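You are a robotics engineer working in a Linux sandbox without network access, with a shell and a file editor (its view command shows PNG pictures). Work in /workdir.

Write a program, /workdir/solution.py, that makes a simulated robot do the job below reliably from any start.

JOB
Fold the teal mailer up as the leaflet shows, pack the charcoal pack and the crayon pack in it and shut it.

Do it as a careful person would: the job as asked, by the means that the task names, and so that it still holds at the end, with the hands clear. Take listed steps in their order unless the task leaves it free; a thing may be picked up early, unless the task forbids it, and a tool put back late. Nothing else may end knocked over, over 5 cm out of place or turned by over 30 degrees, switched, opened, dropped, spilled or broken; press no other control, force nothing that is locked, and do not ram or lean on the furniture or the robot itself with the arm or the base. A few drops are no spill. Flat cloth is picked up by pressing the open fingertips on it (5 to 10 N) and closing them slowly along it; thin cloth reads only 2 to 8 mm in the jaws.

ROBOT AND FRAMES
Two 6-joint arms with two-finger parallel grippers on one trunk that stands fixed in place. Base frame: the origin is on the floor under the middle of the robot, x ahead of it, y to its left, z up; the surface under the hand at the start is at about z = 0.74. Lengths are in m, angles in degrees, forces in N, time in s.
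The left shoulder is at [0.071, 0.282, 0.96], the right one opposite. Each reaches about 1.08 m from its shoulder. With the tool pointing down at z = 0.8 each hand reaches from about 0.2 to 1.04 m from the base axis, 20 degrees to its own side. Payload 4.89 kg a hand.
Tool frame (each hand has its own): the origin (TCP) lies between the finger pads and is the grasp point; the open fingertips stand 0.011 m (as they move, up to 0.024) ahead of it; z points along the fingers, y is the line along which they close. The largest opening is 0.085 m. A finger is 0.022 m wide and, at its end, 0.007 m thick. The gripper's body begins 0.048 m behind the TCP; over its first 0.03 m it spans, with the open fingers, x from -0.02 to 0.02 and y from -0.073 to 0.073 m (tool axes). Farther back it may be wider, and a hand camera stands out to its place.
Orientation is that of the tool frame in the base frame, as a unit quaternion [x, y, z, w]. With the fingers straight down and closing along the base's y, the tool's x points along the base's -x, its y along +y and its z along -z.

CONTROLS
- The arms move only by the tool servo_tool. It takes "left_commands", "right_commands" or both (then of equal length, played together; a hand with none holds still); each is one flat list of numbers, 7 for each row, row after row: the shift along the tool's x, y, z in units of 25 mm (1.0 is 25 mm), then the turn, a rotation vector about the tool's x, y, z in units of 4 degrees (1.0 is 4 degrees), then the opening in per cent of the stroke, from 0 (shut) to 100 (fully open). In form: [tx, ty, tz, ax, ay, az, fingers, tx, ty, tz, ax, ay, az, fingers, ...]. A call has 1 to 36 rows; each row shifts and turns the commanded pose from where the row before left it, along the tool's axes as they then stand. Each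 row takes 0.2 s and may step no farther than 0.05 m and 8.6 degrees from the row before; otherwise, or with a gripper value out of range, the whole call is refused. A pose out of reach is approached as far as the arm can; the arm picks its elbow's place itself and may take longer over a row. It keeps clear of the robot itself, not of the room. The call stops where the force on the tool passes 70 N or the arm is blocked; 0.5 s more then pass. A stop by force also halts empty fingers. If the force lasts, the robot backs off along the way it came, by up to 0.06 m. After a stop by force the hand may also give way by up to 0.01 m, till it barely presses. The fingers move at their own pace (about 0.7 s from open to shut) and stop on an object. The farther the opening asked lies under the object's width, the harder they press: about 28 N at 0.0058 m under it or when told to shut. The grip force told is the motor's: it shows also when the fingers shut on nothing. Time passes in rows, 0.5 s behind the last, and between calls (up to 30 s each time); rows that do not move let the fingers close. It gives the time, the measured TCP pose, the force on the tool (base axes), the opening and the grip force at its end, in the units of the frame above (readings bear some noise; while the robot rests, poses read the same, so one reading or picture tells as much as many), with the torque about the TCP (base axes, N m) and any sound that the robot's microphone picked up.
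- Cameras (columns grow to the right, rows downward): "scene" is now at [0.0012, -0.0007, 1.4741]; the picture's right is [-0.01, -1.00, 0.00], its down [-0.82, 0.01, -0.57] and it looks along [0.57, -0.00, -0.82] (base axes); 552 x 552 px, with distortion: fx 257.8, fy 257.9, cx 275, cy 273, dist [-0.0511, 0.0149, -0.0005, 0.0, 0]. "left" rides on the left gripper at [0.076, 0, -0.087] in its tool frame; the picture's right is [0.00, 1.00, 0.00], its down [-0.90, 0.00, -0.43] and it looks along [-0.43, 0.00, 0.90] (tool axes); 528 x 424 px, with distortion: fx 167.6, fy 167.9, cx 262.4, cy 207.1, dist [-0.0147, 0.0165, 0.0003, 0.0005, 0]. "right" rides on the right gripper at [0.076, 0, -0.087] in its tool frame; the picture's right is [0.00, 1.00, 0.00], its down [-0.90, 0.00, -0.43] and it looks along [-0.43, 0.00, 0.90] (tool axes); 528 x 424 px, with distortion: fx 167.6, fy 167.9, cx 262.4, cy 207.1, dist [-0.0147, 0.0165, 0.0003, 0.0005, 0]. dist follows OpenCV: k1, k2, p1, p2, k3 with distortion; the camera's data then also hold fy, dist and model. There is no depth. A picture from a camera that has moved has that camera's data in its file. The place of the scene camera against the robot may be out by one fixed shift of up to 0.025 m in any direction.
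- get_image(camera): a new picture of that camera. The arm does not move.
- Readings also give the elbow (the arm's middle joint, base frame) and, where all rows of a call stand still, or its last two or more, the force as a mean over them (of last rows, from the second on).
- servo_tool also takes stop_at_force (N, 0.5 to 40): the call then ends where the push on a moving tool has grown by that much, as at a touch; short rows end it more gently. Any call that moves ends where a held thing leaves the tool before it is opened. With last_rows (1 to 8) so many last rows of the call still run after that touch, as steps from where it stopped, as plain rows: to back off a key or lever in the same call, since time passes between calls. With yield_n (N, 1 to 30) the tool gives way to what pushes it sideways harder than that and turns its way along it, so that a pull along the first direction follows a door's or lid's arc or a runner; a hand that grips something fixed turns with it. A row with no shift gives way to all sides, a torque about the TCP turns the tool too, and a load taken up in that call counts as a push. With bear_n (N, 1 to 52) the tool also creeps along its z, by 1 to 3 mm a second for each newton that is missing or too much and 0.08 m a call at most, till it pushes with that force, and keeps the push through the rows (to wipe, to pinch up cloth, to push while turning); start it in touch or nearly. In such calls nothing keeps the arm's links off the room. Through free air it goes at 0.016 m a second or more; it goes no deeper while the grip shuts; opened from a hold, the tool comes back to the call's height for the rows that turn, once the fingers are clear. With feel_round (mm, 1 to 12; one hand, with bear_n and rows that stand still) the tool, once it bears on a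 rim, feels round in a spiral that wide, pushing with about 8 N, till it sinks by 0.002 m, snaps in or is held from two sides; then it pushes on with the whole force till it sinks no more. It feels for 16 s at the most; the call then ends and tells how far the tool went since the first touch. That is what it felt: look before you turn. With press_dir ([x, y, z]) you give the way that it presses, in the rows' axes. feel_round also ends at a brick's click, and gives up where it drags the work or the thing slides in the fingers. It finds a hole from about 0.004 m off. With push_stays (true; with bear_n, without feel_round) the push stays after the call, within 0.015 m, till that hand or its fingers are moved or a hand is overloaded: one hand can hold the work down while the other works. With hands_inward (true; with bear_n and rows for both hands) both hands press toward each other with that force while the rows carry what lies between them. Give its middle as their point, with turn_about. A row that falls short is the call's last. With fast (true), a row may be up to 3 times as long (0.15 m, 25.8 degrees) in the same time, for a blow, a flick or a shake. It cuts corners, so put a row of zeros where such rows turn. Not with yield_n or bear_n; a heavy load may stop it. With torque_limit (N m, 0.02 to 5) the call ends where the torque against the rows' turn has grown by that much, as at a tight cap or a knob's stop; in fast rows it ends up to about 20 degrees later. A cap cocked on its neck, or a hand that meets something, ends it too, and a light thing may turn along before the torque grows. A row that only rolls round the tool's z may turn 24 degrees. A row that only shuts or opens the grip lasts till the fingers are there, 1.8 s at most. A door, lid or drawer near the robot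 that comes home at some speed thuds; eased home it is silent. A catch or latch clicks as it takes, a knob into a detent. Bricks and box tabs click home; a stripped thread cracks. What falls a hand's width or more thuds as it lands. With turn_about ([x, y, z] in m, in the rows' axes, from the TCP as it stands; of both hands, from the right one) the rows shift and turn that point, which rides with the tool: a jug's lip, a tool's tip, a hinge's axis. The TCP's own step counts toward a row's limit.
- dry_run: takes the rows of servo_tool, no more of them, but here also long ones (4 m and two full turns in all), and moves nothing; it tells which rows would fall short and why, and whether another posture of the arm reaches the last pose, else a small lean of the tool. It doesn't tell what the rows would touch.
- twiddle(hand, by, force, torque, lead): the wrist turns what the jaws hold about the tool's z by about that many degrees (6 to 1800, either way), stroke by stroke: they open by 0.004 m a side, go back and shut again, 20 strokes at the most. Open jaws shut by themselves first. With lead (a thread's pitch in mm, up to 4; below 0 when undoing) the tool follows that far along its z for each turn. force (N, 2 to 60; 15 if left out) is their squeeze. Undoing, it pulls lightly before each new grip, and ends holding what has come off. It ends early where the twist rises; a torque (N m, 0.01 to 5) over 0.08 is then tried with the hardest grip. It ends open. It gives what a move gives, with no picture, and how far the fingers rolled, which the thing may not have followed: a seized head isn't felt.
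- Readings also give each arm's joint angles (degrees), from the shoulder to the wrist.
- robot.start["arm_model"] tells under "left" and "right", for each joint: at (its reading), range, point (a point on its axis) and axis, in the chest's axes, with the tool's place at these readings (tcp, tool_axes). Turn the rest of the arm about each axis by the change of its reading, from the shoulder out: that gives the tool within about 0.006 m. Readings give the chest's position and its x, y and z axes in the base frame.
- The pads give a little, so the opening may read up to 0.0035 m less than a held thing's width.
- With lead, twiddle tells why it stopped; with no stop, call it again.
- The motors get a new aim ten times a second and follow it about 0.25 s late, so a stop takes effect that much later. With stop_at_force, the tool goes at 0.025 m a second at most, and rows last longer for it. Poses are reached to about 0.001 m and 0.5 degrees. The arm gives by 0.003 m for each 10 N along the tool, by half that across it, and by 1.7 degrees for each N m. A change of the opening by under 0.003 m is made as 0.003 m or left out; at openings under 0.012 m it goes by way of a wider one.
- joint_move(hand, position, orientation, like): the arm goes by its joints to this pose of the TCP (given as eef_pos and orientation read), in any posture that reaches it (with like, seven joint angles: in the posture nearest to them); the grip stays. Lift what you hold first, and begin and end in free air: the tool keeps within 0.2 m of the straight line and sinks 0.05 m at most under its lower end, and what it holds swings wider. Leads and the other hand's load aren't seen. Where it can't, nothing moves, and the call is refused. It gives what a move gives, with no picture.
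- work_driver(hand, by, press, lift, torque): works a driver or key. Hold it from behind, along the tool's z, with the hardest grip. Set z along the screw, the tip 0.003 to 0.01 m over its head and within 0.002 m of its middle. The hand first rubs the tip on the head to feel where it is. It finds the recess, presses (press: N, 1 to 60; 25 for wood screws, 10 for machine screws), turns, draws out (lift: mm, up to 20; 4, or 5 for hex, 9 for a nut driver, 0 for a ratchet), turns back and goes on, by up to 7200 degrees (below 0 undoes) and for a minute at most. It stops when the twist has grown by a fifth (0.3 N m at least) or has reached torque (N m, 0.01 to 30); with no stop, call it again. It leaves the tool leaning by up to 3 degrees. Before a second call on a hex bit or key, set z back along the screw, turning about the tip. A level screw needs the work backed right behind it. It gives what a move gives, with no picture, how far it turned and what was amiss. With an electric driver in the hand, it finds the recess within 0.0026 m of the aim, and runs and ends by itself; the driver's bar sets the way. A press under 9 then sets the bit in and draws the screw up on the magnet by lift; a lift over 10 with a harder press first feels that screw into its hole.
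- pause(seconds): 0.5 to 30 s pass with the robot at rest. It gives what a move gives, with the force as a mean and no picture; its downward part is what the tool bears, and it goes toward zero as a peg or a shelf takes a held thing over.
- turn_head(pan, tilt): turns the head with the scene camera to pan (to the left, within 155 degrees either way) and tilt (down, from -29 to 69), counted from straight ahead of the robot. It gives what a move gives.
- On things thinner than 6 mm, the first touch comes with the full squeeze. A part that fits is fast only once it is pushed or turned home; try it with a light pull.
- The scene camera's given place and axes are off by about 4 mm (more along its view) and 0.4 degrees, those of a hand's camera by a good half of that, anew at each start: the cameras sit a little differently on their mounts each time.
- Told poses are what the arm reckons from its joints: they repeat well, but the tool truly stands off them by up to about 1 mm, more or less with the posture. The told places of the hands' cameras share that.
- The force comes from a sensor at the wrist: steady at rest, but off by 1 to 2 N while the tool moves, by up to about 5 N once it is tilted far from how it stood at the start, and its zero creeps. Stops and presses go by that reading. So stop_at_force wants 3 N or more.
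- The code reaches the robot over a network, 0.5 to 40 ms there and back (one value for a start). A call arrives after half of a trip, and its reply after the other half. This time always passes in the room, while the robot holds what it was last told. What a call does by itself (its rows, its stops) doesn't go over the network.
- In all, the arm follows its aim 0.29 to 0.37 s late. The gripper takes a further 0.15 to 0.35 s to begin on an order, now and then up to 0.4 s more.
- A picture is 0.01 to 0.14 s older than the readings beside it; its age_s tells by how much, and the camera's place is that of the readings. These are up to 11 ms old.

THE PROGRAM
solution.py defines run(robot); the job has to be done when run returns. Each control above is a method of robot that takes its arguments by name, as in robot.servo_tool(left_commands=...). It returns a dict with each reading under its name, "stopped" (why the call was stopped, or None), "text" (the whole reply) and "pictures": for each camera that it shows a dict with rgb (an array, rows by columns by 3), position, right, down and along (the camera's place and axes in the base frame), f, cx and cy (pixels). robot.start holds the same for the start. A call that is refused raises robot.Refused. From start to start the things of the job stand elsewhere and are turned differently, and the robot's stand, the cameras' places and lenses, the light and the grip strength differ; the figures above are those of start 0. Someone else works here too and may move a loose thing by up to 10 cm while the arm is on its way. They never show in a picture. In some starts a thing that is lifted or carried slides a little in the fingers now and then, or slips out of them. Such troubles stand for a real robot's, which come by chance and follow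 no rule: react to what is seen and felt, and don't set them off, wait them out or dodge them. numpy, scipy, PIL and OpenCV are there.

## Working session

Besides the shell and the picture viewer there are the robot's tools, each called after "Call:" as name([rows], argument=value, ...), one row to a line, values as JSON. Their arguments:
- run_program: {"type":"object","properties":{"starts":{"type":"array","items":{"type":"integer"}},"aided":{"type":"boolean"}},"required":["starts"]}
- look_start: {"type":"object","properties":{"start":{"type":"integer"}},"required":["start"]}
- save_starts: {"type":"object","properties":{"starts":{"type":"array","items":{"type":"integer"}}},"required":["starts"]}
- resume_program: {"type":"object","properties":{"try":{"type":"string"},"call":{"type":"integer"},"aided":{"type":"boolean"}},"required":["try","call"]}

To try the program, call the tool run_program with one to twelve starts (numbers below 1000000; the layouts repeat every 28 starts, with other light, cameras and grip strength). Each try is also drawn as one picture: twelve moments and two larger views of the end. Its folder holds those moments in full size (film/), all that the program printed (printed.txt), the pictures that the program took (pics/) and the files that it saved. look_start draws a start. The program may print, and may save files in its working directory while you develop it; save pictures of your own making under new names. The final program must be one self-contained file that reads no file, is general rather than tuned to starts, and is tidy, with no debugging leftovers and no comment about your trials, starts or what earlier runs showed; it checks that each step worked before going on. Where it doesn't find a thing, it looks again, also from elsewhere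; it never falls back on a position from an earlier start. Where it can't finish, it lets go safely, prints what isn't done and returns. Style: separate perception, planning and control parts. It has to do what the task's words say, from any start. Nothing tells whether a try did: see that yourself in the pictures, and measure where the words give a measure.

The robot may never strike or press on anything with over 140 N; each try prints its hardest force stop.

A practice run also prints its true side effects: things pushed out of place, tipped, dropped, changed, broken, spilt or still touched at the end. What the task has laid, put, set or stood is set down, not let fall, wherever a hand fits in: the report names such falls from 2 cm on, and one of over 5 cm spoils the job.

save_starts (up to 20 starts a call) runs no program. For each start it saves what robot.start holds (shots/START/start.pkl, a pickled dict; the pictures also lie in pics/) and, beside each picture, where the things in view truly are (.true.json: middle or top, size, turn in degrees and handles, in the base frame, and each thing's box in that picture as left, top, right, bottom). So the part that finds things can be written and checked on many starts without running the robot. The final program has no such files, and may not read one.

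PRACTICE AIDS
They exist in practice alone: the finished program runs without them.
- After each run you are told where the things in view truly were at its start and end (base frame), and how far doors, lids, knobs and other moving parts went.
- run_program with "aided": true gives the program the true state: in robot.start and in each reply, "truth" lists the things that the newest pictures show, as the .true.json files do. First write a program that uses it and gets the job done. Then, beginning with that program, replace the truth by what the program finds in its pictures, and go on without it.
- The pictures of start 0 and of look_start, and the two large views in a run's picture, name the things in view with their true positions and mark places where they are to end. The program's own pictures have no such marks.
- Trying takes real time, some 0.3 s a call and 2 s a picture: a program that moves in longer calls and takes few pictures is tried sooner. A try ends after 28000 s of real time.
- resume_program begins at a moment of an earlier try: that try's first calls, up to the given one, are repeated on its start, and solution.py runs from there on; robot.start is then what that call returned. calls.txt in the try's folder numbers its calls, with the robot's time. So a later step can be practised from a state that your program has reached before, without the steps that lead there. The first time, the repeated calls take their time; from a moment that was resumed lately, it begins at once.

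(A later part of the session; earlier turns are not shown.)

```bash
    fold = [ramp(0, 30), ramp(15, 25), ramp(30, 20), ramp(45, 15)] + [push(a) for a in sweep(62, 139)]
    if start > 45:
        beside, under, fold = beside[:1], [push(start, 12)], [push(a) for a in sweep(start, 139)]
    away = [push(a) for a in (120, 100, 80, 70)] + [push(70).shifted(60 * UP)]
    return beside, under, fold + dwell(fold[-1], 4), away


def pinch_pose(frame, hand, height=30.0, out=0.0, opening=0.0, lean=5.0, roll=0.0):
    """The jaws astride the front wall. A roll lifts the mailer's far side, about the end of its near one."""
    s = SIDE[hand]
    tilt, pivot = turn('y', s * roll), vec(s * 235, 0, 0)
    point = pivot + tilt.apply(vec(s * PINCH_X, -54 - out, height) - pivot)
    return place(frame, point, tilt * stance(s * 90, s * lean), opening)


# ---- the ears and the wings

def flap_paths(frame, hand, touch, start, limit, entry):
    """The way to a flap's outer face, the push past its fold (card springs back), and the way out."""
    ready = touch(start, 8)
    reach = [gate(frame, hand), *entry, ready.shifted(aside(frame, hand, 45, 10)), ready]
    fold = [touch(angle) for angle in sweep(start, limit)] + dwell(touch(limit), 3.6)
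    away = [touch(angle) for angle in sweep(limit, 72, 25)] + [touch(72).shifted(aside(frame, hand, 48, 20))]
    return reach, fold, away


def side_slant(hand, angle, lean=50):
    return slant(hand, np.interp(angle, [-30, 30, 125, 155], [10, 2, -20, -35]), lean)


def back_ear_paths(mailer, hand):
    frame, s, lean = mailer.frame, SIDE[hand], mailer.angles['back wall']
    wall = Flap((s * 100, 54, CARD / 2), (0, 1, 0), UP)
    ear = Flap(wall.point(lean, 15), (s, 0, 0), wall.normal(lean))

    def touch(angle, gap=0.0):
        return ear.touch(frame, angle, 35, side_slant(hand, angle, np.interp(angle, [110, 155], [50, 42])), gap=gap)

    entry = [place(frame, (s * 200, 40, 110), slant(hand, 0, 30, 45))]
    return flap_paths(frame, hand, touch, mailer.angles[f'{hand} back ear'] - 15, 152, entry)


def front_ear_paths(mailer, hand):
    frame, s = mailer.frame, SIDE[hand]
    ear = Flap((s * 100, -54, 25), (s, 0, 0), (0, 1, 0))

    def touch(angle, gap=0.0):
        return ear.touch(frame, angle, np.interp(angle, [60, 120], [28, 34]), stance(0, s * 25), gap=gap)

    return flap_paths(frame, hand, touch, mailer.angles[f'{hand} front ear'] - 15, 152, [])


def wing_paths(mailer, hand):
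    frame, s = mailer.frame, SIDE[hand]
    lid_lean = 50 * sind(mailer.angles['lid']) - 113 * cosd(mailer.angles['back wall'])

    def touch(angle, gap=0.0):
        give = np.interp(angle, [0, 15, 120, 150], [-lid_lean, -9, 5, 8])
        wing = Flap((s * 92, 55.5 + give, 115), (s, 0, 0), (0, -1, 0))
        return wing.touch(frame, angle, 42, side_slant(hand, angle), gap=gap)

    entry = [place(frame, (s * 200, 20, 125), slant(hand, 0, 35, 40))]
    return flap_paths(frame, hand, touch, mailer.angles[f'{hand} wing'] - 10, 160, entry)


# ---- the double side walls

def under_side(frame, hand):
    return place(frame, (SIDE[hand] * 216, -10, 8), stance(0, SIDE[hand] * 45))


def side_prop(frame, hand, angle):
    """The fingers behind the side's three panels, which rise as one."""
    s = SIDE[hand]
    side = Flap((s * 103.3, -10, CARD / 2), (s, 0, 0), UP)
    return side.touch(frame, angle, 116, stance(0, s * np.interp(angle, [30, 100], [45, 15])))


def side_roll_path(frame, hand):
    """The inner finger rolls the inner wall over and down, and the jaws close on the double wall."""
    s = SIDE[hand]
    inner = Flap((s * 96.3, 0, 66.5), (s, 0, 0), UP)
    over = [inner.touch(frame, angle, radius, stance(0, s * lean), opening, s) for angle, radius, lean, opening in
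            ((100, 52, 15, 0), (115, 52, 12, 0), (130, 50, 10, 20), (150, 48, 5, 45), (170, 46, 0, 65), (190, 44, 0, 70))]
    down = []
    for angle, radius, outer in ((205, 42, 115), (220, 40, 110), (235, 40, 107), (245, 40, 105.5), (262, 40, 105)):
        pad = s * frame.into(inner.touch(frame, angle, radius, stance(), 0, s).tip)[0]
        down.append(inner.touch(frame, angle, radius, stance(), outer - pad, s))
    return [pose for pose in over + down for _ in range(2)]


def side_clamp(frame, hand, height, opening, y=24.0):
    """The jaws astride the double wall, leaning so that the palm can press on its top."""
    return place(frame, (SIDE[hand] * 100, y, height), stance(0, 0, -38), opening)


# ---- the tuck and the lid

def tuck_grip(frame, hand, lid, tuck, opening=0.0, radius=20.0):
    """The jaws on the two faces of the tuck, with the lid and the tuck at these angles."""
    s, lean = SIDE[hand], lid + tuck
    point = (s * 32, 55 - 104.6 * sind(lid) - radius * sind(lean), 64.5 + 104.6 * cosd(lid) + radius * cosd(lean))
    return place(frame, point, stance(s * 90, 0, -lean), opening)


def lid_grip(frame, hand, lid, tuck=None, behind=30.0, lean=0.0, opening=85.0, gap=0.0):
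    """One finger on the lid, behind its front corner; the other on the tuck if its angle is given, else in the air."""
    corner = vec(54 - 104.6 * sind(lid), 64.5 + 104.6 * cosd(lid))
    rear = corner + behind * vec(sind(lid), -cosd(lid)) + CARD / 2 * vec(cosd(lid), sind(lid))
    if tuck is None:
        if lid + lean < 0:
            rear[0] = corner[0] + 2 + gap
        front = rear - opening * vec(cosd(lean), -sind(lean))
    else:
        down = lid + tuck
        front = corner + 30 * vec(-sind(down), cosd(down)) + CARD / 2 * vec(cosd(down), sind(down))
        opening, lean = np.linalg.norm(rear - front), np.degrees(np.arctan2(front[1] - rear[1], rear[0] - front[0]))
    s = SIDE[hand]
    return place(frame, (-s * 30, *(rear + front) / 2), stance(s * 90, s * 5, lean), opening)


def lid_paths(mailer, hand):
    """The way astride the lid's corner, the swing that curls the tuck in behind the front wall, and the press home."""
    frame, rest = mailer.frame, min(mailer.angles['lid'], -15)

    def grip(*args, **options):
        return lid_grip(frame, hand, *args, **options)

    ready = grip(rest, behind=12, gap=10)
    above = ready.shifted((TABLE_TOP + 235 - ready.tip[2]) * UP)
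    swing = [grip(angle, behind=14) for angle in sweep(rest, 0)]
    swing += [grip(15, behind=22), grip(30, lean=12, opening=75)]
    for lid, tuck in ((35, 75), (42, 95), (48, 114), (55, 114), (62, 114), (68, 112)):
        swing += [grip(lid, tuck)] * 2
    home = [grip(68, lean=-20, opening=55), grip(68, lean=-10, opening=70)]
    home += [grip(angle, behind=22, lean=-10, opening=70) for angle in (78, 86, 90, 93, 96)]
    return [above.shifted(aside(frame, hand, 170)), above], ready, swing, home + dwell(home[-1], 3)


def wall_hold(frame, hand):
    """A fingertip on top of a side wall, clear of the lid's way."""
    return place(frame, (SIDE[hand] * 109, -15, 68), stance(SIDE[hand] * 90, SIDE[hand] * 20))


# ---- the packs

def pack_grip(frame, height, opening):
    """The jaws across a pack, with the hand's camera on the robot's side of it."""
    along = Frame(frame.origin, wrap(frame.yaw, 180))
    return place(along, (0, 0, height), stance(-90), opening)


def box_grip(frame, hand, height, opening, x=0.0, y=0.0):
    """The jaws across a pack that lies lengthwise in, or above, the mailer."""
    return place(frame, (SIDE[hand] * x, y, height), stance(SIDE[hand] * 90), opening)

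EOF
cat > fin/5_control.py <<'EOF'

# ================================================================== control

class Hitch(Exception):
    """A move or a grip didn't go as planned; the step may be tried again."""


class Unfinished(Exception):
    """A step of the job could not be done."""


class Arms:
    """Moves the two hands along paths of poses and keeps track of what they were last told."""

    def __init__(self, robot):
        self.robot, self.state = robot, robot.start
        self.opening = {hand: min(85.0, self.width(hand)) for hand in HANDS}
        self.aim = {hand: self.pose(hand) for hand in HANDS}
        self.pressing = set()
        self.clicks = 0

    def pose(self, hand):
        rot = Rot.from_quat(self.state[hand + '_orientation'])
        reach = rot.apply([0, 0, tip_reach(self.opening[hand])])
        return Pose(1000 * np.array(self.state[hand + '_eef_pos']) + reach, rot, self.opening[hand])

    def force(self, hand):
        return np.array(self.state[hand + '_contact_force'])

    def width(self, hand):
        return 1000 * self.state[hand + '_width']

    def _steps(self, paths, speed):
        """Cuts the hands' paths into equally many steps, one for each row."""
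        steps = {hand: [self.aim[hand]] for hand in paths}
        for leg in range(max(len(path) for path in paths.values())):
            ends = {hand: (steps[hand][-1], path[min(leg, len(path) - 1)]) for hand, path in paths.items()}
            count = 1
            for a, b in ends.values():
                angle = max(np.linalg.norm(b.angles() - a.angles()), np.degrees((a.rot.inv() * b.rot).magnitude()))
                length = max(np.linalg.norm(b.tip - a.tip), np.linalg.norm(b.tcp - a.tcp))
                count = max(count, int(np.ceil(max(length / speed, angle / 8) - 1e-6)))
            for hand, (a, b) in ends.items():
                steps[hand] += [a.toward(b, (k + 1) / count) for k in range(count)]
        return steps

    @staticmethod
    def _rows(steps):
        rows = []
        for a, b in zip(steps, steps[1:]):
            rows += list(a.rot.inv().apply(b.tcp - a.tcp) / 25)
            rows += list((a.rot.inv() * b.rot).as_rotvec(degrees=True) / 4)
            rows.append(np.clip(b.opening / 0.85, 0, 100))
        return [float(value) for value in rows]

    def _call(self, steps, options):
        """Runs up to 36 rows. Returns how many of them ran."""
        self.state = self.robot.servo_tool(**{h + '_commands': self._rows(s) for h, s in steps.items()}, **options)
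        self.clicks += str(self.state.get('heard')).count('click')
        stopped = self.state['stopped']
        ran = len(next(iter(steps.values()))) - 1
        row = re.search(r'row (\d+)', stopped or '')
        ran = min(ran, int(row.group(1))) if row else ran
        self.opening.update({hand: steps[hand][ran].opening for hand in steps})
        self.aim = {hand: self.pose(hand) for hand in HANDS}
        for hand in steps:
            lag = np.linalg.norm(self.aim[hand].tip - steps[hand][-1].tip)
            if 'bear_n' in options:
                self.pressing.add(hand)
            elif hand in self.pressing:
                self.pressing.remove(hand)
            elif not stopped and lag < 2.5 + 0.4 * np.linalg.norm(self.force(hand)):
                self.aim[hand] = steps[hand][-1]
        return ran

    def move(self, paths, speed=45.0, **options):
        """Runs one or both hands through their poses at up to speed mm a row. Raises Hitch where that is stopped."""
        steps = self._steps({h: path if isinstance(path, list) else [path] for h, path in paths.items()}, speed)
        done, count = 0, len(next(iter(steps.values()))) - 1
        while done < count:
            done += max(1, self._call({h: [self.aim[h]] + s[done + 1:done + 37] for h, s in steps.items()}, options))
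            stopped = self.state['stopped']
            if stopped and 'left the tool' in stopped:
                steps = self._steps({hand: s[done:] for hand, s in steps.items()}, speed)
                done, count = 0, len(next(iter(steps.values()))) - 1
            elif stopped:
                raise Hitch(stopped)

    def go(self, hand, path, speed=45.0, **options):
        self.move({hand: path}, speed, **options)

    def feel(self, hand, path, newtons=10.0):
        """Goes slowly, and raises Hitch where the hand meets more than this force."""
        self.go(hand, path, 5.0, stop_at_force=newtons)

    def press(self, hand, newtons, seconds=0.6, shift=(0, 0, 0), stays=True):
        """Bears straight down with this force, and goes on doing so till the hand is moved."""
        down = [float(value) for value in self.aim[hand].rot.inv().apply(-UP)]
        self.go(hand, dwell(self.aim[hand].shifted(shift), seconds), bear_n=newtons, press_dir=down, push_stays=stays)

    def hold_down(self, hand, pose, newtons):
        """Sets the fingertips on a spot and keeps them pressed there, without a sideways strain."""
        self.go(hand, pose.shifted(22 * UP))
        self.feel(hand, pose.shifted(1.5 * UP))
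        self.press(hand, newtons)
        strain = self.force(hand) * (1, 1, 0)
        if np.linalg.norm(strain) > 4:
            self.press(hand, newtons, 0.4, strain / 3.3)

    def lift(self, hand, height):
        self.go(hand, self.aim[hand].shifted(height * UP), 25.0)

EOF
cat > fin/6_job.py <<'EOF'

# ================================================================== the job

TRIES = 4


class Job:
    """The steps of the job in their order. Each is checked by a look, and tried again where it hasn't worked."""

    def __init__(self, robot):
        self.robot, self.arms, self.eyes = robot, Arms(robot), Eyes(robot)
        self.box = self.edge = self.spot = None
        self.flat = True
        self.slack = {}  # how far each crease may have moved between two looks
        self.packs = {}  # where each pack was last seen
        self.holder = None  # the hand that pinches the front wall
        self.locked, self.packed = set(), []

    def do(self):
        self.clear_the_way(self.survey())
        self.achieve('the blank is not squared up', lambda: squared(self.box.frame, self.spot, self.edge.yaw),
                     self.square_up, tries=7)
        self.achieve('the cameras do not agree on the blank', lambda: self.eyes.mounts['left'].any(), self.calibrate)
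        self.fold('right', 'back wall', 72, self.raise_back_wall)
        self.fold('right', 'front wall', 66, self.raise_front_wall)
        for hand in HANDS:
            self.fold(hand, f'{hand} back ear', 68, self.fold_flap, back_ear_paths)
            self.fold(hand, f'{hand} front ear', 68, self.fold_flap, front_ear_paths)
        for hand in HANDS[::-1]:
            self.achieve(f'the {hand} side wall is not locked', lambda: hand in self.locked, self.make_side, hand)
        for hand in HANDS:
            self.fold(hand, f'{hand} wing', 80, self.fold_flap, wing_paths)
        self.fold('right', 'tuck', 55, self.fold_tuck)
        for name in PACKS:
            self.achieve(f'the {name} is not in the mailer', lambda: name in self.packed, self.pack, name, tries=6)
        self.fold('right', 'lid', 84, self.shut_lid)

    # ---- trying, looking and backing off

    def achieve(self, failure, done, step, *args, tries=TRIES):
        for _ in range(tries):
            if done():
                return
            try:
                step(*args)
            except Hitch as hitch:
                print(f'{failure} yet ({hitch}); backing off')
                self.back_off()
        if not done():
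            raise Unfinished(failure)

    def fold(self, hand, crease, least, step, *args):
        """Has a step fold a crease, till the hand's camera sees it rest at the least angle or more."""
        def attempt():
            self.slack[crease] = 6
            try:
                step(hand, crease, *args)
            except Hitch:
                self.back_off()
                self.look(hand, crease)
                raise
            self.look(hand, crease)

        self.achieve(f'the {crease} is not folded', lambda: self.box.angles[crease] >= least, attempt)

    def waiting_pose(self, hand):
        return over_blank(self.box.frame, hand) if self.flat else station(self.box.frame, hand)

    def look(self, hand, *unsure):
        """Measures the mailer with this hand's camera, and from other places where that shows too little of it."""
        for shift in ((0, 0, 0), (40, -50, 50), (110, 0, 110)):
            self.arms.go(hand, self.waiting_pose(hand).shifted(vec(shift[1], -SIDE[hand] * shift[0], shift[2])))
            picture = self.eyes.take(hand)
            found = track_mailer([picture], self.box, self.slack, unsure)
            if found:
                self.box = found
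                return picture
            self.box = search_mailer(self.eyes.take('scene'), self.box, range(-60, 61, 6), 240)
        raise Unfinished('the mailer is not to be seen as it should be')

    def back_off(self):
        """Draws the free hands back along their fingers, and up to where they wait."""
        for hand in HANDS:
            pose = self.arms.pose(hand)
            if hand != self.holder and pose.tip[2] < TABLE_TOP + 205:
                pose = pose.opened(max(pose.opening, self.arms.width(hand) + 12) if self.arms.width(hand) > 1.5 else 0)
                back = pose.shifted(-45 * pose.rot.apply(UP))
                self.arms.go(hand, dwell(pose, 0.8) + [back, back.shifted(max(0, TABLE_TOP + 110 - back.tip[2]) * UP)], 12.0)
                self.withdraw(hand)

    def withdraw(self, hand):
        way = [] if self.flat else [gate(self.box.frame, hand, self.arms.opening[hand])]
        self.arms.go(hand, way + [self.waiting_pose(hand)])

    # ---- finding the things and bringing the blank to the table's edge

    def overview(self, pan=0.0, tilt=50.0):
        self.robot.turn_head(pan=pan, tilt=tilt)
        self.arms.move({hand: parked(hand) for hand in HANDS})
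        return self.eyes.take('scene')

    def survey(self):
        """Finds the blank and the table's edge. Returns the head camera's picture of the table."""
        for pan, tilt in ((0, 50), (25, 42), (-25, 42)):
            scene = self.overview(pan, tilt)
            guess = search_mailer(scene, Mailer(Frame((750, 0), 0)), range(0, 360, 6), 480)
            self.box = track_mailer([scene], guess, {})
            if self.box and find_edge(scene, Chart(half=(600, 400))):
                break
        else:
            raise Unfinished('the flat mailer is not to be seen on the table')
        close = self.look('left' if self.box.frame.out(BLANK_MIDDLE)[1] > 0 else 'right')
        self.eyes.calibrate([close, self.eyes.take('scene')], self.box, ['scene'])
        scene.remount(self.eyes.mounts['scene'])
        self.edge = find_edge(scene, Chart(half=(600, 400)))
        return scene

    def clear_the_way(self, scene):
        """Sets aside a pack that lies where the blank is going to pass."""
        chart = Chart(cell=5.0)
        for name in PACKS:
            self.packs[name] = find_pack(scene, name, Frame((750, 0), 0), 640) or self.seek_pack(name)
        things = self.box.faces() + [on_table(scene.eye, pack_corners(*item)) for item in self.packs.items()]
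        table = table_top(scene, chart) | (chart.room(1 - chart.draw(things), open_sides=True) < 25)
        place_on_table = self.edge.into(chart.points.reshape(-1, 3)).reshape(chart.points.shape)
        table &= place_on_table[..., 1] > 0
        blocked = ~table & (np.abs(place_on_table[..., 0]) < BLANK_RADIUS) & (place_on_table[..., 1] > 250)
        free_depth = place_on_table[blocked, 1].min(initial=600)
        self.spot = turning_spot(self.edge, free_depth)
        route = blank_route(self.box, self.edge, self.spot)
        clearance = chart.room(1 - chart.draw([f for frame in route for f in self.box.moved(frame).faces()]), True)
        room = (chart.room(table) > 20) & (place_on_table[..., 1] < free_depth - 50)

        def in_the_way(name, margin):
            return (clearance[chart.draw([pack_corners(name, self.packs[name])]) > 0] < margin).any()

        for name in PACKS:
            others = chart.draw([pack_corners(*item) for item in self.packs.items() if item[0] != name])
            for margin in (45, 30, 15):
                free = room & (clearance > margin + 10) & (chart.room(1 - others, True) > 30)
                goal = parking_place(chart, free, name, self.packs[name])
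                if goal:
                    self.achieve(f'the {name} lies in the way', lambda: not in_the_way(name, margin), self.set_aside, name, goal)
                    break

    def slide(self, frames):
        """Presses two fingertips on the blank and takes it through the frames."""
        paths = {hand: stroke_poses(frames, hand) for hand in HANDS}
        self.arms.move({hand: [path[0].shifted(h * UP) for h in (100, 18)] for hand, path in paths.items()})
        self.arms.move({hand: path[0] for hand, path in paths.items()}, 5.0, stop_at_force=10.0)
        self.arms.move({hand: dwell(path[0], 0.8) + path + path[-1:] for hand, path in paths.items()}, bear_n=12.0)
        self.box = self.box.moved(frames[-1])
        self.arms.move({hand: [path[-1].shifted(100 * UP), self.waiting_pose(hand)] for hand, path in paths.items()})

    def square_up(self):
        self.slide(next_stroke(self.look_for_start(), self.spot, self.edge.yaw))
        self.look('right')

    def look_for_start(self):
        return self.box.frame

    def calibrate(self):
        """Looks at the blank with each hand spun three ways, to learn how the hands' cameras sit."""
        pictures = []
        for hand in HANDS:
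            self.arms.go(OTHER[hand], over_blank(self.box.frame, OTHER[hand], 330))
            for spin, height in ((0, 230), (-90, 320), (0, 340), (90, 320)):
                self.arms.go(hand, over_blank(self.box.frame, hand, 70, height, spin))
                pictures.append(self.eyes.take(hand))
            self.arms.go(hand, over_blank(self.box.frame, hand, 330 if hand == HANDS[0] else 130))
        seen = [track_mailer([picture], self.box, {}) for picture in pictures]
        self.box = seen[-1] or self.box
        if all(box and box.frame.gap(self.box.frame) < 16 for box in seen):
            self.box = self.eyes.calibrate(pictures, self.box, HANDS)

    def bring_to_edge(self):
        """Slides the blank till its front wall juts out over the table's edge."""
        for _ in range(TRIES + 2):
            picture = self.look('right')
            self.edge = find_edge(picture, Chart(self.edge.origin, (90, 360), 2.0)) or self.edge
            across, depth, _ = at_edge(self.edge).into(self.box.frame.origin)
            if abs(across) < 25 and abs(depth) < 2 and abs(wrap(self.box.frame.yaw - self.edge.yaw)) < 0.8:
                return
            self.slide(between(self.box.frame, at_edge(self.edge)))
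        raise Hitch('the blank does not come to the edge')

    # ---- the front and back walls

    def raise_back_wall(self, _, crease):
        arms = self.arms
        if self.box.angles[crease] < 15:
            self.bring_to_edge()
            self.tip_lid_onto_fingers()
        else:
            ready = lid_prop(self.box.frame, self.box.angles[crease] - 12)
            arms.go('right', [ready.shifted(aside(self.box.frame, 'right', 150, up)) for up in (60, 0)] + [ready])
        frame = self.box.frame
        self.flat = False
        arms.hold_down('left', place(frame, (-30, 15, 5.5), stance(0, -15, -15)), 40)
        start = max(10, self.box.angles[crease] - 12)
        arms.go('right', [lid_prop(frame, angle) for angle in (*sweep(start, 100, 10), *sweep(90, 45))], 25.0)
        self.box = self.box.bent({crease: 50})
        arms.lift('left', 37)
        arms.hold_down('left', place(frame, (-157, 0, 7), stance(0, -35)), 40)
        arms.go('right', [lid_prop(frame, angle) for angle in sweep(50, 130, 10)] + [lid_prop(frame, *at) for at in
                          ((132, 150, 60), (132, 100, 35), (132, 56, 5), (136, 54, 5))], 25.0)
        arms.press('right', 28, 3)
        arms.press('right', 28, 3, stays=False)
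        arms.go('right', arms.aim['right'].shifted(18 * UP), 10.0)
        away = [lid_prop(frame, *at) for at in ((128, 56, 5), (128, 100, 35), (125,), (110,), (95,), (80,), (72,))]
        arms.go('right', away + [away[-1].shifted(aside(frame, 'right', 130, 30))], 30.0)
        self.box = self.box.bent({crease: 85, 'left back ear': -15, 'right back ear': -15})
        self.slack.update({'left back ear': 6, 'right back ear': 6})
        arms.lift('left', 70)
        arms.move({'left': [gate(frame, 'left'), station(frame, 'left')],
                   'right': [place(frame, (230, 20, 240), slant('right', 0, 25, 50)), station(frame, 'right')]})

    def tip_lid_onto_fingers(self):
        arms, frame = self.arms, self.box.frame
        arms.move({'left': [seesaw(frame, 120), seesaw(frame, 30), seesaw(frame, 20)],
                   'right': [place(frame, (130, 200, 110), stance(-30, 20)), under_lid(frame, 60, 40), under_lid(frame, 60, 8)]})
        arms.move({'left': seesaw(frame, -5), 'right': under_lid(frame, 60)}, 5.0, stop_at_force=15.0)
        arms.go('right', under_lid(frame), 15.0)
        arms.go('left', [seesaw(frame, height) for height in (-2, 1, 5, 40)])

    def raise_front_wall(self, _, crease):
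        arms = self.arms
        if self.box.angles[crease] < 45 and not -3 < at_edge(self.edge).into(self.box.frame.origin)[1] < 8:
            self.bring_to_edge()
        frame = self.box.frame
        beside, under, fold, away = front_wall_paths(frame, self.box.angles[crease])
        hold = place(frame, (-40, 21, 6.5), stance(0, -20, -8))
        arms.move({'left': [gate(frame, 'left'), hold.shifted(60 * UP)], 'right': beside})
        arms.hold_down('left', hold, 40)
        arms.feel('right', under)
        arms.go('right', fold, 9.0)
        arms.go('right', away, 20.0)
        self.box = self.box.bent({crease: 78})
        arms.lift('left', 80)
        arms.move({hand: [gate(frame, hand), station(frame, hand)] for hand in HANDS})

    # ---- holding the mailer by its front wall

    def pinching(self, hand):
        pose = pinch_pose(self.box.frame, hand)
        return self.holder == hand and 1.5 < self.arms.width(hand) < 5 and np.linalg.norm(self.arms.pose(hand).tip - pose.tip) < 12

    def steady(self, hand):
        """Has this hand pinch the front wall and bear down, away from the table's edge; the other hand then looks."""
        if self.pinching(hand):
            return
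        if self.holder:
            self.let_go()
            self.look(hand)
        arms, frame = self.arms, self.box.frame
        lean = 15 if len(self.locked) == 2 else 5
        out = 42 * cosd(self.box.angles['front wall'])

        def astride(height, part, opening):
            return pinch_pose(frame, hand, height, out * part, opening, lean)

        arms.go(hand, [gate(frame, hand, 20), astride(125, 1, 44).shifted(aside(frame, hand, 40)), astride(80, 1, 44)])
        arms.feel(hand, astride(30, 1, 44))
        arms.go(hand, [astride(30, 0.6, 20), astride(30, 0.2, 8)] + dwell(astride(30, 0, 0), 1))
        if not 1.5 < arms.width(hand) < 5:
            raise Hitch('the jaws missed the front wall')
        self.holder = hand
        goal = away_from_edge(self.edge)
        if frame.gap(goal) > 35:
            arms.go(hand, [pinch_pose(at, hand, height, lean=lean) for at, height in ((frame, 34), (goal, 34), (goal, 30))], 15.0)
            self.box = self.box.moved(goal)
        arms.press(hand, 12, 0.8)
        self.box = self.box.bent({'front wall': 90})
        self.look(OTHER[hand])
        if not self.pinching(hand):
            raise Hitch('the mailer has shifted in the jaws')

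    def let_go(self):
        hand, self.holder = self.holder, None
        pose = self.arms.pose(hand).shifted(self.box.frame.rot.apply([0, 0 if self.locked else -4, 0])).opened(36)
        self.arms.go(hand, dwell(pose, 1) + [pose.shifted(self.box.frame.rot.apply([0, -4, 80]))], 25.0)
        self.withdraw(hand)
        if not self.locked:
            self.box = self.box.bent({'front wall': 80})

    # ---- the flaps and the side walls

    def fold_flap(self, hand, crease, paths):
        self.steady(OTHER[hand])
        reach, fold, away = paths(self.box, hand)
        self.arms.go(hand, reach[:-1])
        self.arms.go(hand, reach[-1], 15.0)
        self.arms.go(hand, fold, 9.0)
        self.box = self.box.bent({crease: 88})
        self.arms.go(hand, away, 20.0)
        self.withdraw(hand)

    def make_side(self, hand):
        """Raises a side's outer wall, rolls its inner wall down over the ears and presses till the tabs click."""
        arms, other = self.arms, OTHER[hand]
        panels = [f'{hand} {name}' for name in ('outer wall', 'wall top', 'inner wall')]
        self.steady(other)
        frame, under = self.box.frame, under_side(self.box.frame, hand)
        clicks = arms.clicks
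        if self.box.angles[panels[0]] < 80:
            arms.move({other: [pinch_pose(frame, other, 31), pinch_pose(frame, other, 33, roll=6)],
                       hand: [under.shifted(aside(frame, hand, 50, 60)), under.shifted(aside(frame, hand, 45, 5))]}, 25.0)
            arms.go(hand, under, 15.0)
            arms.move({other: pinch_pose(frame, other), hand: side_prop(frame, hand, 12)}, 10.0)
            arms.press(other, 10)
            arms.go(hand, [side_prop(frame, hand, angle) for angle in (20, 30, 45, 60, 75, 90, 90)], 15.0)
            arms.go(hand, side_roll_path(frame, hand), 8.0)
            arms.go(hand, side_clamp(frame, hand, 24, 15.5))
        else:
            arms.go(hand, [gate(frame, hand, 40), side_clamp(frame, hand, 95, 50, -10).shifted(aside(frame, hand, -10))])
            arms.feel(hand, side_clamp(frame, hand, 24, 50).shifted(aside(frame, hand, -10)))
        for y in (24, 16, 32):
            arms.go(hand, dwell(side_clamp(frame, hand, 22, 8, y), 0.8))
            arms.go(hand, dwell(side_clamp(frame, hand, 0, 8, y), 0.8), 3.0)
            arms.go(hand, side_clamp(frame, hand, 19, 8, y))
            if arms.clicks >= clicks + 2:
                break
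        arms.go(hand, dwell(side_clamp(frame, hand, 20, 30), 0.6) + [side_clamp(frame, hand, 95, 30, -10)])
        self.withdraw(hand)
        square = dict.fromkeys(panels + [f'{hand} front ear', f'{hand} back ear', 'front wall', 'back wall'], 89.5)
        self.box = self.box.bent(square)
        if arms.clicks > clicks:
            self.locked.add(hand)
            self.slack.update(dict.fromkeys(square, 0.7))
            self.look(hand)
        else:
            self.slack.update(dict.fromkeys(panels, 6))
            self.look(hand, *panels)

    def fold_tuck(self, hand, crease):
        """Grips the tuck, bends the lid back out of the packs' way, and folds the tuck forward."""
        self.steady(OTHER[hand])
        arms, frame = self.arms, self.box.frame
        lid, tuck = self.box.angles['lid'] + self.box.angles['back wall'] - 90, self.box.angles[crease]

        def grip(*args):
            return tuck_grip(frame, hand, *args)

        above = grip(lid, tuck, 50, 75)
        arms.go(hand, [place(frame, (SIDE[hand] * 170, 30, 250), stance(SIDE[hand] * 45), 50), above])
        arms.feel(hand, grip(lid, tuck, 50))
        arms.go(hand, [grip(lid, tuck, 20), grip(lid, tuck, 8)] + dwell(grip(lid, tuck), 1))
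        if not 1.5 < arms.width(hand) < 5:
            raise Hitch('the jaws missed the tuck')
        back = [grip(angle, max(-angle, tuck)) for angle in sweep(lid, -68)]
        arms.go(hand, back + [grip(-68, angle) for angle in sweep(83, 132)] + dwell(grip(-68, 132), 3.6), 8.0)
        self.box = self.box.bent({'lid': -33, crease: 75})
        self.slack['lid'] = 6
        arms.go(hand, [grip(-50, 108), grip(-35, 80)] + dwell(grip(-35, 80, 30), 0.8) + [grip(-35, 80, 30, 85)], 15.0)
        arms.go(hand, place(frame, (SIDE[hand] * 170, 30, 240), stance(SIDE[hand] * 45), 30))

    # ---- the packs

    def seek_pack(self, name):
        """Looks over the table for a pack, with the head camera and then with the hands' cameras."""
        anywhere = Frame((750, 0), 0)
        for pan in (0, 30, -30):
            found = find_pack(self.overview(pan), name, anywhere, 640)
            if found:
                return found
        for hand in HANDS:
            for x, y in ((520, 400), (740, 400), (700, 150), (500, 150)):
                self.arms.go(hand, place(Frame((x, -SIDE[hand] * y), SQUARE), (0, 0, 270), stance()))
                found = find_pack(self.eyes.take(hand), name, anywhere, 640)
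                if found:
                    return found
            self.arms.go(hand, parked(hand))
        raise Unfinished(f'the {name} is not to be seen')

    def pick_up(self, name):
        """Takes a pack across its width with the hand on its side. Returns that hand."""
        arms, width = self.arms, PACKS[name][1]
        for _ in range(TRIES):
            frame = self.packs[name]
            hand = 'left' if frame.origin[1] > self.box.frame.origin[1] else 'right'
            hover = pack_grip(frame, 110, 85)
            arms.go(hand, [hover.shifted(110 * UP), hover])
            found = find_pack(self.eyes.take(hand), name, frame, 160)
            if found and found.gap(Frame(frame.origin, found.yaw - wrap(found.yaw - frame.yaw, 180)), 50) < 30:
                self.packs[name] = found
                break
            arms.lift(hand, 110)
            self.packs[name] = found or self.seek_pack(name)
        else:
            raise Hitch('it does not lie still')
        arms.go(hand, [pack_grip(found, 70, 80), pack_grip(found, 30, 76)])
        arms.feel(hand, pack_grip(found, 3.5, 76), 8.0)
        arms.go(hand, [pack_grip(found, 3.5, width + 6)] + dwell(pack_grip(found, 3.5, width - 7), 1))
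        arms.go(hand, pack_grip(found, 20, width - 7), 10.0)
        self.check_grip(hand, name)
        return hand

    def check_grip(self, hand, name):
        if abs(self.arms.width(hand) - PACKS[name][1]) > 4:
            raise Hitch('it is not between the jaws')

    def set_aside(self, name, goal):
        hand = self.pick_up(name)
        arms, width = self.arms, PACKS[name][1]
        arms.go(hand, [pack_grip(self.packs[name], 45, width - 7)] + [pack_grip(goal, h, width - 7) for h in (45, 20)], 25.0)
        self.check_grip(hand, name)
        arms.go(hand, pack_grip(goal, 5, width - 7), 4.0)
        arms.go(hand, dwell(pack_grip(goal, 5, 76), 1) + [pack_grip(goal, 110, 76)])
        self.packs[name] = find_pack(self.eyes.take(hand), name, goal, 160) or goal
        arms.go(hand, [pack_grip(goal, 200, 40), self.waiting_pose(hand)])

    def pack(self, name):
        """Lays a pack in the middle of the mailer, on top of what is in it."""
        if self.holder:
            hand = self.holder
            self.let_go()
            self.look(hand)
        hand = self.pick_up(name)
        arms, frame, (_, width, height) = self.arms, self.box.frame, PACKS[name]
        bottom = CARD + sum(PACKS[other][2] for other in self.packed)
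        x, y, _ = frame.into(self.packs[name].origin)

        def carry(*at, opening=width - 7, **where):
            return box_grip(frame, hand, *at, opening, **where)

        arms.go(hand, [pack_grip(self.packs[name], 130, width - 7), carry(130, x=max(abs(x), 220), y=y),
                       carry(130, x=220, y=-50)], 30.0)
        self.check_grip(hand, name)
        arms.go(hand, [carry(130, y=-50), carry(95, y=-10), carry(85)], 25.0)
        self.check_grip(hand, name)
        low = max(bottom + 7, 14)
        arms.feel(hand, carry(low + 8), 10.0)
        arms.go(hand, carry(low), 4.0)
        arms.go(hand, dwell(carry(low, opening=width + 4), 1))
        arms.go(hand, [carry(75, opening=width + 4), carry(130, opening=width + 4, y=-50)], 15.0)
        self.withdraw(hand)
        found = find_pack(self.look(hand), name, self.box.frame, 60, bottom)
        if found and np.all(np.abs(self.box.frame.into(found.origin)[:2]) < (30, 25)):
            self.packed.append(name)

    # ---- the lid

    def shut_lid(self, hand, crease):
        arms, other, frame = self.arms, OTHER[hand], self.box.frame
        above, ready, swing, home = lid_paths(self.box, hand)
        arms.go(other, [gate(frame, other), wall_hold(frame, other).shifted(35 * UP)])
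        arms.hold_down(other, wall_hold(frame, other), 25)
        arms.go(hand, above)
        arms.feel(hand, ready)
        arms.go(hand, swing, 8.0)
        arms.go(hand, home, 6.0)
        self.box = self.box.bent({crease: 90, 'tuck': 89, 'left wing': 90, 'right wing': 90})
        arms.lift(hand, 100)
        arms.lift(other, 60)
        arms.move({h: station(frame, h) for h in HANDS})

    def leave(self):
        """Lets go of the mailer and takes both hands well clear."""
        if self.holder:
            self.let_go()
        if self.box:
            self.back_off()
        self.arms.move({hand: self.arms.aim[hand].shifted(vec(0, -SIDE[hand] * 120, 20)) for hand in HANDS})


def run(robot):
    job = Job(robot)
    try:
        job.do()
        print('The mailer is folded, packed and shut.')
    except (Unfinished, Hitch, robot.Refused) as trouble:
        print(f'Not done: {trouble}.')
    try:
        job.leave()
    except (Hitch, robot.Refused) as trouble:
        print(f'The hands could not be taken clear: {trouble}.')
EOF
cat > fin/dev.py <<'EOF'

# ---- development only
import pickle,sys
np.set_printoptions(precision=1,suppress=True,linewidth=200)
class D: job=None; truth=[]; ang={}; last={}; shots=[]; pk={}; box=None; rescue=True; f=open('log.txt','w',buffering=1)
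def log(*a): print(*a,file=D.f)
def tname(n): return n.replace('teal mailer ','').replace('lid wing','wing').replace('tuck flap','tuck')
def ab(n): return ''.join(w[0] for w in n.split()).upper()
def take_truth(r):
    tr=r.get('truth')
    if not tr: return
    T={tname(t['name']):t for t in tr}; D.T=T
    D.ang.update({n:t['now'] for n,t in T.items() if 'now' in t})
    for k in PACKS:
        if k in T: D.pk[k]=T[k]
    if 'teal mailer' not in T: return
    m=T['teal mailer']; c=np.array(m['centre'])*1000; yaw=m['yaw']; P=[c[:2]];Q=[(0,0)]; D.tilt=m['tilt']
    for n,q in (('left outer wall',(-103.3,0)),('right outer wall',(103.3,0)),('front wall',(0,-54)),('back wall',(0,54))):
        if n in T: P.append(np.array(T[n]['pivot'][:2])*1000); Q.append(q)
    P=np.array(P);Q=np.array(Q,float)
    if len(P)>=3:
        p=(P-P.mean(0))@[1,1j]; q=(Q-Q.mean(0))@[1,1j]; y=np.degrees(np.angle((p*q.conj()).sum())); yaw=float(np.clip(yaw+wrap(y-yaw),yaw-.5,yaw+.5))
    D.box=Mailer(Frame(P.mean(0)-turn('z',yaw).apply([*Q.mean(0),0])[:2],yaw),D.ang)
def ferr(f,t): return np.r_[t.into(f.origin)[:2],wrap(f.yaw-t.yaw)]
def where():
    f=sys._getframe(2); n=[]
    while f:
        if type(f.f_locals.get('self')).__name__=='Job' and f.f_code.co_name not in('achieve','fold','do','attempt'): n.append(f.f_code.co_name+(f':{f.f_lineno-f.f_code.co_firstlineno}' if not n else ''))
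        f=f.f_back
    return '<'.join(n[:2])
_call=Arms._call
def call(self,steps,options):
    old=dict(D.pk); r=_call(self,steps,options); take_truth(self.state); D.n+=1; j=D.job; o=''
    if j.box:
        f=j.box.frame; o=''.join(f" {h[0].upper()}{f.into(self.pose(h).tip).round()}F{np.linalg.norm(self.force(h)):.0f}w{self.width(h):.0f}" for h in steps).replace('. ',' ').replace('.]',']')
        if D.box:
            o+=' '+' '.join(f"{ab(n)}={v:.0f}" for n,v in sorted(D.ang.items()) if abs(v-D.last.get(n,0))>2 and not D.last.update({n:v}))+f" |{ferr(D.box.frame,f)}"+(f" tilt{D.tilt}" if D.tilt else '')
            for k in old:
                if np.abs(np.subtract(old[k]['centre'],D.pk[k]['centre'])).max()>.003: o+=f" {k[:2]}{np.array(D.pk[k]['centre'])*1000}t{D.pk[k]['tilt']}"
    t=self.state['text']; extra=' '.join(l for l in t.split('\n') if 'out of reach' in l)[:140]
    log(f"{D.n} {self.state['clock']:.0f}s {where()}{re.sub(' +',' ',o)} {self.state['stopped'] or ''} {self.state.get('heard') or ''} {extra}")
    return r
Arms._call=call; D.n=0
def take(self,camera):
    r=self.robot.get_image(camera=camera); take_truth(r); D.n+=1
    p=Picture(camera,r['pictures'][camera],self.mounts[camera]); b=D.job.box
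    p.rec=dict(n=D.n,cam=camera,pic=r['pictures'][camera],mount=self.mounts[camera].copy(),where=where(),truth=D.box and (D.box.frame.origin,D.box.frame.yaw,dict(D.ang)),listed=list(getattr(D,'T',())),packs=dict(D.pk),belief=b and (b.frame.origin,b.frame.yaw,dict(b.angles)),slack=dict(D.job.slack))
    D.shots.append(p.rec); return p
Eyes.take=take
_track=track_mailer
def track_mailer(pictures,mailer,slack,unsure=()):
    m=_track(pictures,mailer,slack,unsure); rec=pictures[0].rec; rec['unsure']=unsure; o=f"  SEE {rec['n']} {rec['cam']} {'NONE' if not m else agreement(pictures,m)}"
    if m: o+=' '+' '.join(f"{ab(c)}={m.angles[c]:.0f}" for c in unsure)
    if rec['truth']:
        t=Mailer(Frame(*rec['truth'][:2]),rec['truth'][2]); bad=not m
        if m:
            e=ferr(m.frame,t.frame); w={c:m.angles[c]-t.angles[c] for c in PANELS if c in rec['listed'] and abs(m.angles[c]-t.angles[c])>4}
            o+=f" err{e} "+' '.join(f"{ab(c)}{v:+.0f}" for c,v in w.items()); bad=rec['cam']!='scene' and (np.abs(e).max()>7 or any(abs(v)>12 for v in w.values()))
        if bad and D.rescue: o+=' RESCUED'; m=t.bent({c:mailer.angles[c] for c in PANELS if c not in rec['listed']})
    log(o); return m
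_fp=find_pack
def find_pack(picture,name,near,span,bottom=0.):
    f=_fp(picture,name,near,span,bottom); t=picture.rec['packs'].get(name); picture.rec.setdefault('find',[]).append((name,near.origin,near.yaw,span,bottom))
    e=f and t and ferr(f,Frame(np.array(t['centre'])*1000,t['yaw']))
    if f and t: e[2]=wrap(e[2],180)
    log(f"  PACK {picture.rec['n']} {name[:2]} {picture.camera} {e if t else f and f.origin}"); return f
_fe=find_edge
def find_edge(p,c):
    e=_fe(p,c); log('  EDGE',p.camera,e and (e.origin[0].round(1),round(e.yaw,2))); return e
_init=Job.__init__
def init(self,robot): _init(self,robot); D.job=self; take_truth(robot.start)
Job.__init__=init
_run=run
def run(robot):
    try: _run(robot)
    finally:
        log('mounts',{c:m*[1,1,1,57,57,57] for c,m in D.job.eyes.mounts.items()}); log('angles',{ab(k):round(v) for k,v in D.ang.items()})
        pickle.dump(D.shots,open('shots.pkl','wb'))
EOF
cat > mk.sh <<'EOF'
cd /workdir; cat fin/[0-6]_*.py > final.py; cp final.py solution.py
if [ "$1" != final ]; then cat fin/dev.py exp.py >> solution.py; fi; python3 -m py_compile solution.py
EOF
echo > exp.py; bash mk.sh; wc final.py; python3 -m pyflakes final.py 2>&1 | head
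```

```text
 1403  8062 67505 final.py
python3.13: No module named pyflakes
```

```bash
cd /workdir && wc -l fin/*.py && cat mk.sh && cat fin/0_head.py fin/1_geometry.py fin/2_model.py
```

```text
   18 fin/0_head.py
   47 fin/1_geometry.py
  115 fin/2_model.py
  264 fin/3_perception.py
  371 fin/4_planning.py
  112 fin/5_control.py
  476 fin/6_job.py
   78 fin/dev.py
 1481 total
cd /workdir; cat fin/[0-6]_*.py > final.py; cp final.py solution.py
if [ "$1" != final ]; then cat fin/dev.py exp.py >> solution.py; fi; python3 -m py_compile solution.py
"""Folds a die-cut mailer, packs the charcoal pack and the crayon pack in it, and shuts it.

Lengths are in mm and angles in degrees. The mailer's frame lies on the table under the middle of its
floor, with X toward its right wall, Y toward its lid and Z up. A crease reads 0 when the card lies flat
and 90 when it is folded.
"""
import re

import cv2
import numpy as np
from scipy.spatial.transform import Rotation as Rot

HANDS = ('left', 'right')
SIDE = {'left': -1, 'right': 1}
OTHER = {'left': 'right', 'right': 'left'}
TABLE_TOP = 740.0
SQUARE = -90.0  # the yaw of a mailer whose front wall faces the robot


# ================================================================= geometry

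def vec(*values):
    return np.array(values, float)


def unit(vectors):
    return vectors / np.linalg.norm(vectors, axis=-1, keepdims=True)


def turn(axis, degrees):
    return Rot.from_euler(axis, degrees, degrees=True)


def sind(degrees):
    return np.sin(np.radians(degrees))


def cosd(degrees):
    return np.cos(np.radians(degrees))


def wrap(degrees, period=360):
    return (degrees + period / 2) % period - period / 2


UP = vec(0, 0, 1)


class Frame:
    """A level frame on the table top: its origin in the base frame and its yaw."""

    def __init__(self, origin, yaw):
        self.origin, self.yaw = vec(origin[0], origin[1], TABLE_TOP), float(yaw)
        self.rot = turn('z', self.yaw)

    def out(self, points):
        return self.rot.apply(points) + self.origin

    def into(self, points):
        return self.rot.inv().apply(np.asarray(points, float) - self.origin)

    def gap(self, other, radius=100):
        """Roughly the farthest that a point within the radius lies from its place in the other frame."""
        return np.linalg.norm(self.origin - other.origin) + radius * np.radians(abs(wrap(self.yaw - other.yaw)))


# ========================================================== the things' shapes

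CARD = 3.0
PACKS = {'charcoal pack': vec(130, 45, 17), 'crayon pack': vec(90, 52, 17)}


class Panel:
    """A convex panel of the flat blank, hung on its parent by the crease between its first two corners."""

    def __init__(self, parent, outline):
        self.parent = parent
        self.outline = np.array(outline, float)
        along = unit(np.roll(self.outline, -1, 0) - self.outline)
        self.outward = np.c_[along[:, 1], -along[:, 0]]
        self.outward *= np.sign((self.outline[0] - self.outline.mean(0)) @ self.outward[0])
        self.hinge = vec(*self.outline[0], CARD / 2)
        self.axis = np.cross(vec(*-self.outward[0], 0), UP)

    def finish(self, children):
        """Tells the creases from the cut edges, and lays out the bounding planes and points along the edges."""
        ends = np.roll(self.outline, -1, 0)
        hinges = [child.outline[:2] for child in children] + ([self.outline[:2]] if self.parent else [])
        crease = np.array([any(np.abs((hinge - corner) @ normal).max() < 0.1 for hinge in hinges)
                           for corner, normal in zip(self.outline, self.outward)])
        bend = 1.0 * crease
        self.normals = np.vstack([np.c_[self.outward, np.zeros(len(ends))], UP, -UP])
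        self.limits = np.r_[(self.outline * self.outward).sum(1) + bend, CARD, 0]
        self.teal = np.r_[crease, True, True]
        rim = []
        for a, b, shift in zip(self.outline, ends, self.outward * bend[:, None]):
            count = int(np.linalg.norm(b - a) / 8)
            rim += [(*(a + (b - a) * (k + 1) / (count + 1) + shift), z, *unit(b - a), 0)
                    for k in range(count) for z in (0, CARD)]
        self.rim, self.tangents = np.hsplit(np.array(rim), 2)


def mailer_panels():
    def both_ways(half):
        return [(-half[0][0], half[0][1])] + half + [(-x, y) for x, y in half[:0:-1]]

    panels = {
        'floor': Panel(None, both_ways([(103.3, -54), (103.3, 54)])),
        'front wall': Panel('floor', both_ways([(100, -54), (100, -117)])),
        'back wall': Panel('floor', both_ways([(100, 54), (100, 117)])),
        'lid': Panel('back wall', both_ways([(92, 117), (92, 221.6)])),
        'tuck': Panel('lid', both_ways([(87.5, 221.6), (87.5, 258), (81, 272), (68, 277.6)])),
    }
    ear = [(100, 58), (100, 115), (125, 113), (149.5, 98.5), (149.5, 58)]
    for hand in HANDS:
        for name, parent, outline in (
                ('front ear', 'front wall', [(x, -y) for x, y in ear]),
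                ('back ear', 'back wall', ear),
                ('outer wall', 'floor', [(103.3, -55), (103.3, 55), (166.3, 55), (166.3, -55)]),
                ('wall top', f'{hand} outer wall', [(166.3, -53), (166.3, 53), (173, 53), (173, -53)]),
                ('inner wall', f'{hand} wall top', [(173, -51), (173, 51), (234, 49), (234, -49)]),
                ('wing', 'lid', [(92, 118), (92, 215), (145.4, 195), (145.4, 164), (133, 144.5), (115, 128.5)])):
            panels[f'{hand} {name}'] = Panel(parent, [(SIDE[hand] * x, y) for x, y in outline])
    for name, panel in panels.items():
        panel.finish([child for child in panels.values() if child.parent == name])
    return panels


PANELS = mailer_panels()
BLANK_MIDDLE, BLANK_RADIUS = vec(0, 55, 0), 260.0  # the circle round the flat blank


class Mailer:
    """The mailer as it is taken to stand: its frame and the angle of each crease."""

    def __init__(self, frame, angles=()):
        self.frame = frame
        self.angles = {**dict.fromkeys(PANELS, 0.0), **dict(angles)}
        self.placed = {None: (frame.rot.as_matrix(), frame.origin)}
        for name, panel in PANELS.items():
            rot, shift = self.placed[panel.parent]
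            fold = cv2.Rodrigues(panel.axis * np.radians(self.angles[name]))[0]
            self.placed[name] = rot @ fold, shift + rot @ (panel.hinge - fold @ panel.hinge)

    def bent(self, angles):
        return Mailer(self.frame, {**self.angles, **angles})

    def moved(self, frame):
        return Mailer(frame, self.angles)

    def out(self, name, points):
        rot, shift = self.placed[name]
        return points @ rot.T + shift

    def faces(self):
        return [self.out(name, np.c_[p.outline, np.full(len(p.outline), CARD / 2)]) for name, p in PANELS.items()]

    def cast(self, eye, targets):
        """For each ray from the eye: the number of the first panel that it meets (or -1), and whether on teal."""
        nearest, met, teal = np.full(len(targets), np.inf), np.full(len(targets), -1), np.zeros(len(targets), bool)
        for number, (name, panel) in enumerate(PANELS.items()):
            rot, shift = self.placed[name]
            normals = panel.normals @ rot.T
            closing = normals @ (targets - eye).T + 1e-9
            depth = (panel.limits - normals @ (eye - shift))[:, None] / closing
            entries = np.where(closing < 0, depth, -np.inf)
            entry = entries.max(0)
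            first = (entry > 0) & (entry < np.minimum(nearest, np.where(closing > 0, depth, np.inf).min(0)))
            nearest[first], met[first], teal[first] = entry[first], number, panel.teal[entries[:, first].argmax(0)]
        return met, teal


def hangs_on(name, crease):
    return name is not None and (name == crease or hangs_on(PANELS[name].parent, crease))


def pack_corners(name, frame, bottom=0.0):
    corners = np.array([(x, y, z) for x in (-0.5, 0.5) for y in (-0.5, 0.5) for z in (0, 1)])
    return frame.out(corners * PACKS[name] + bottom * UP)
```

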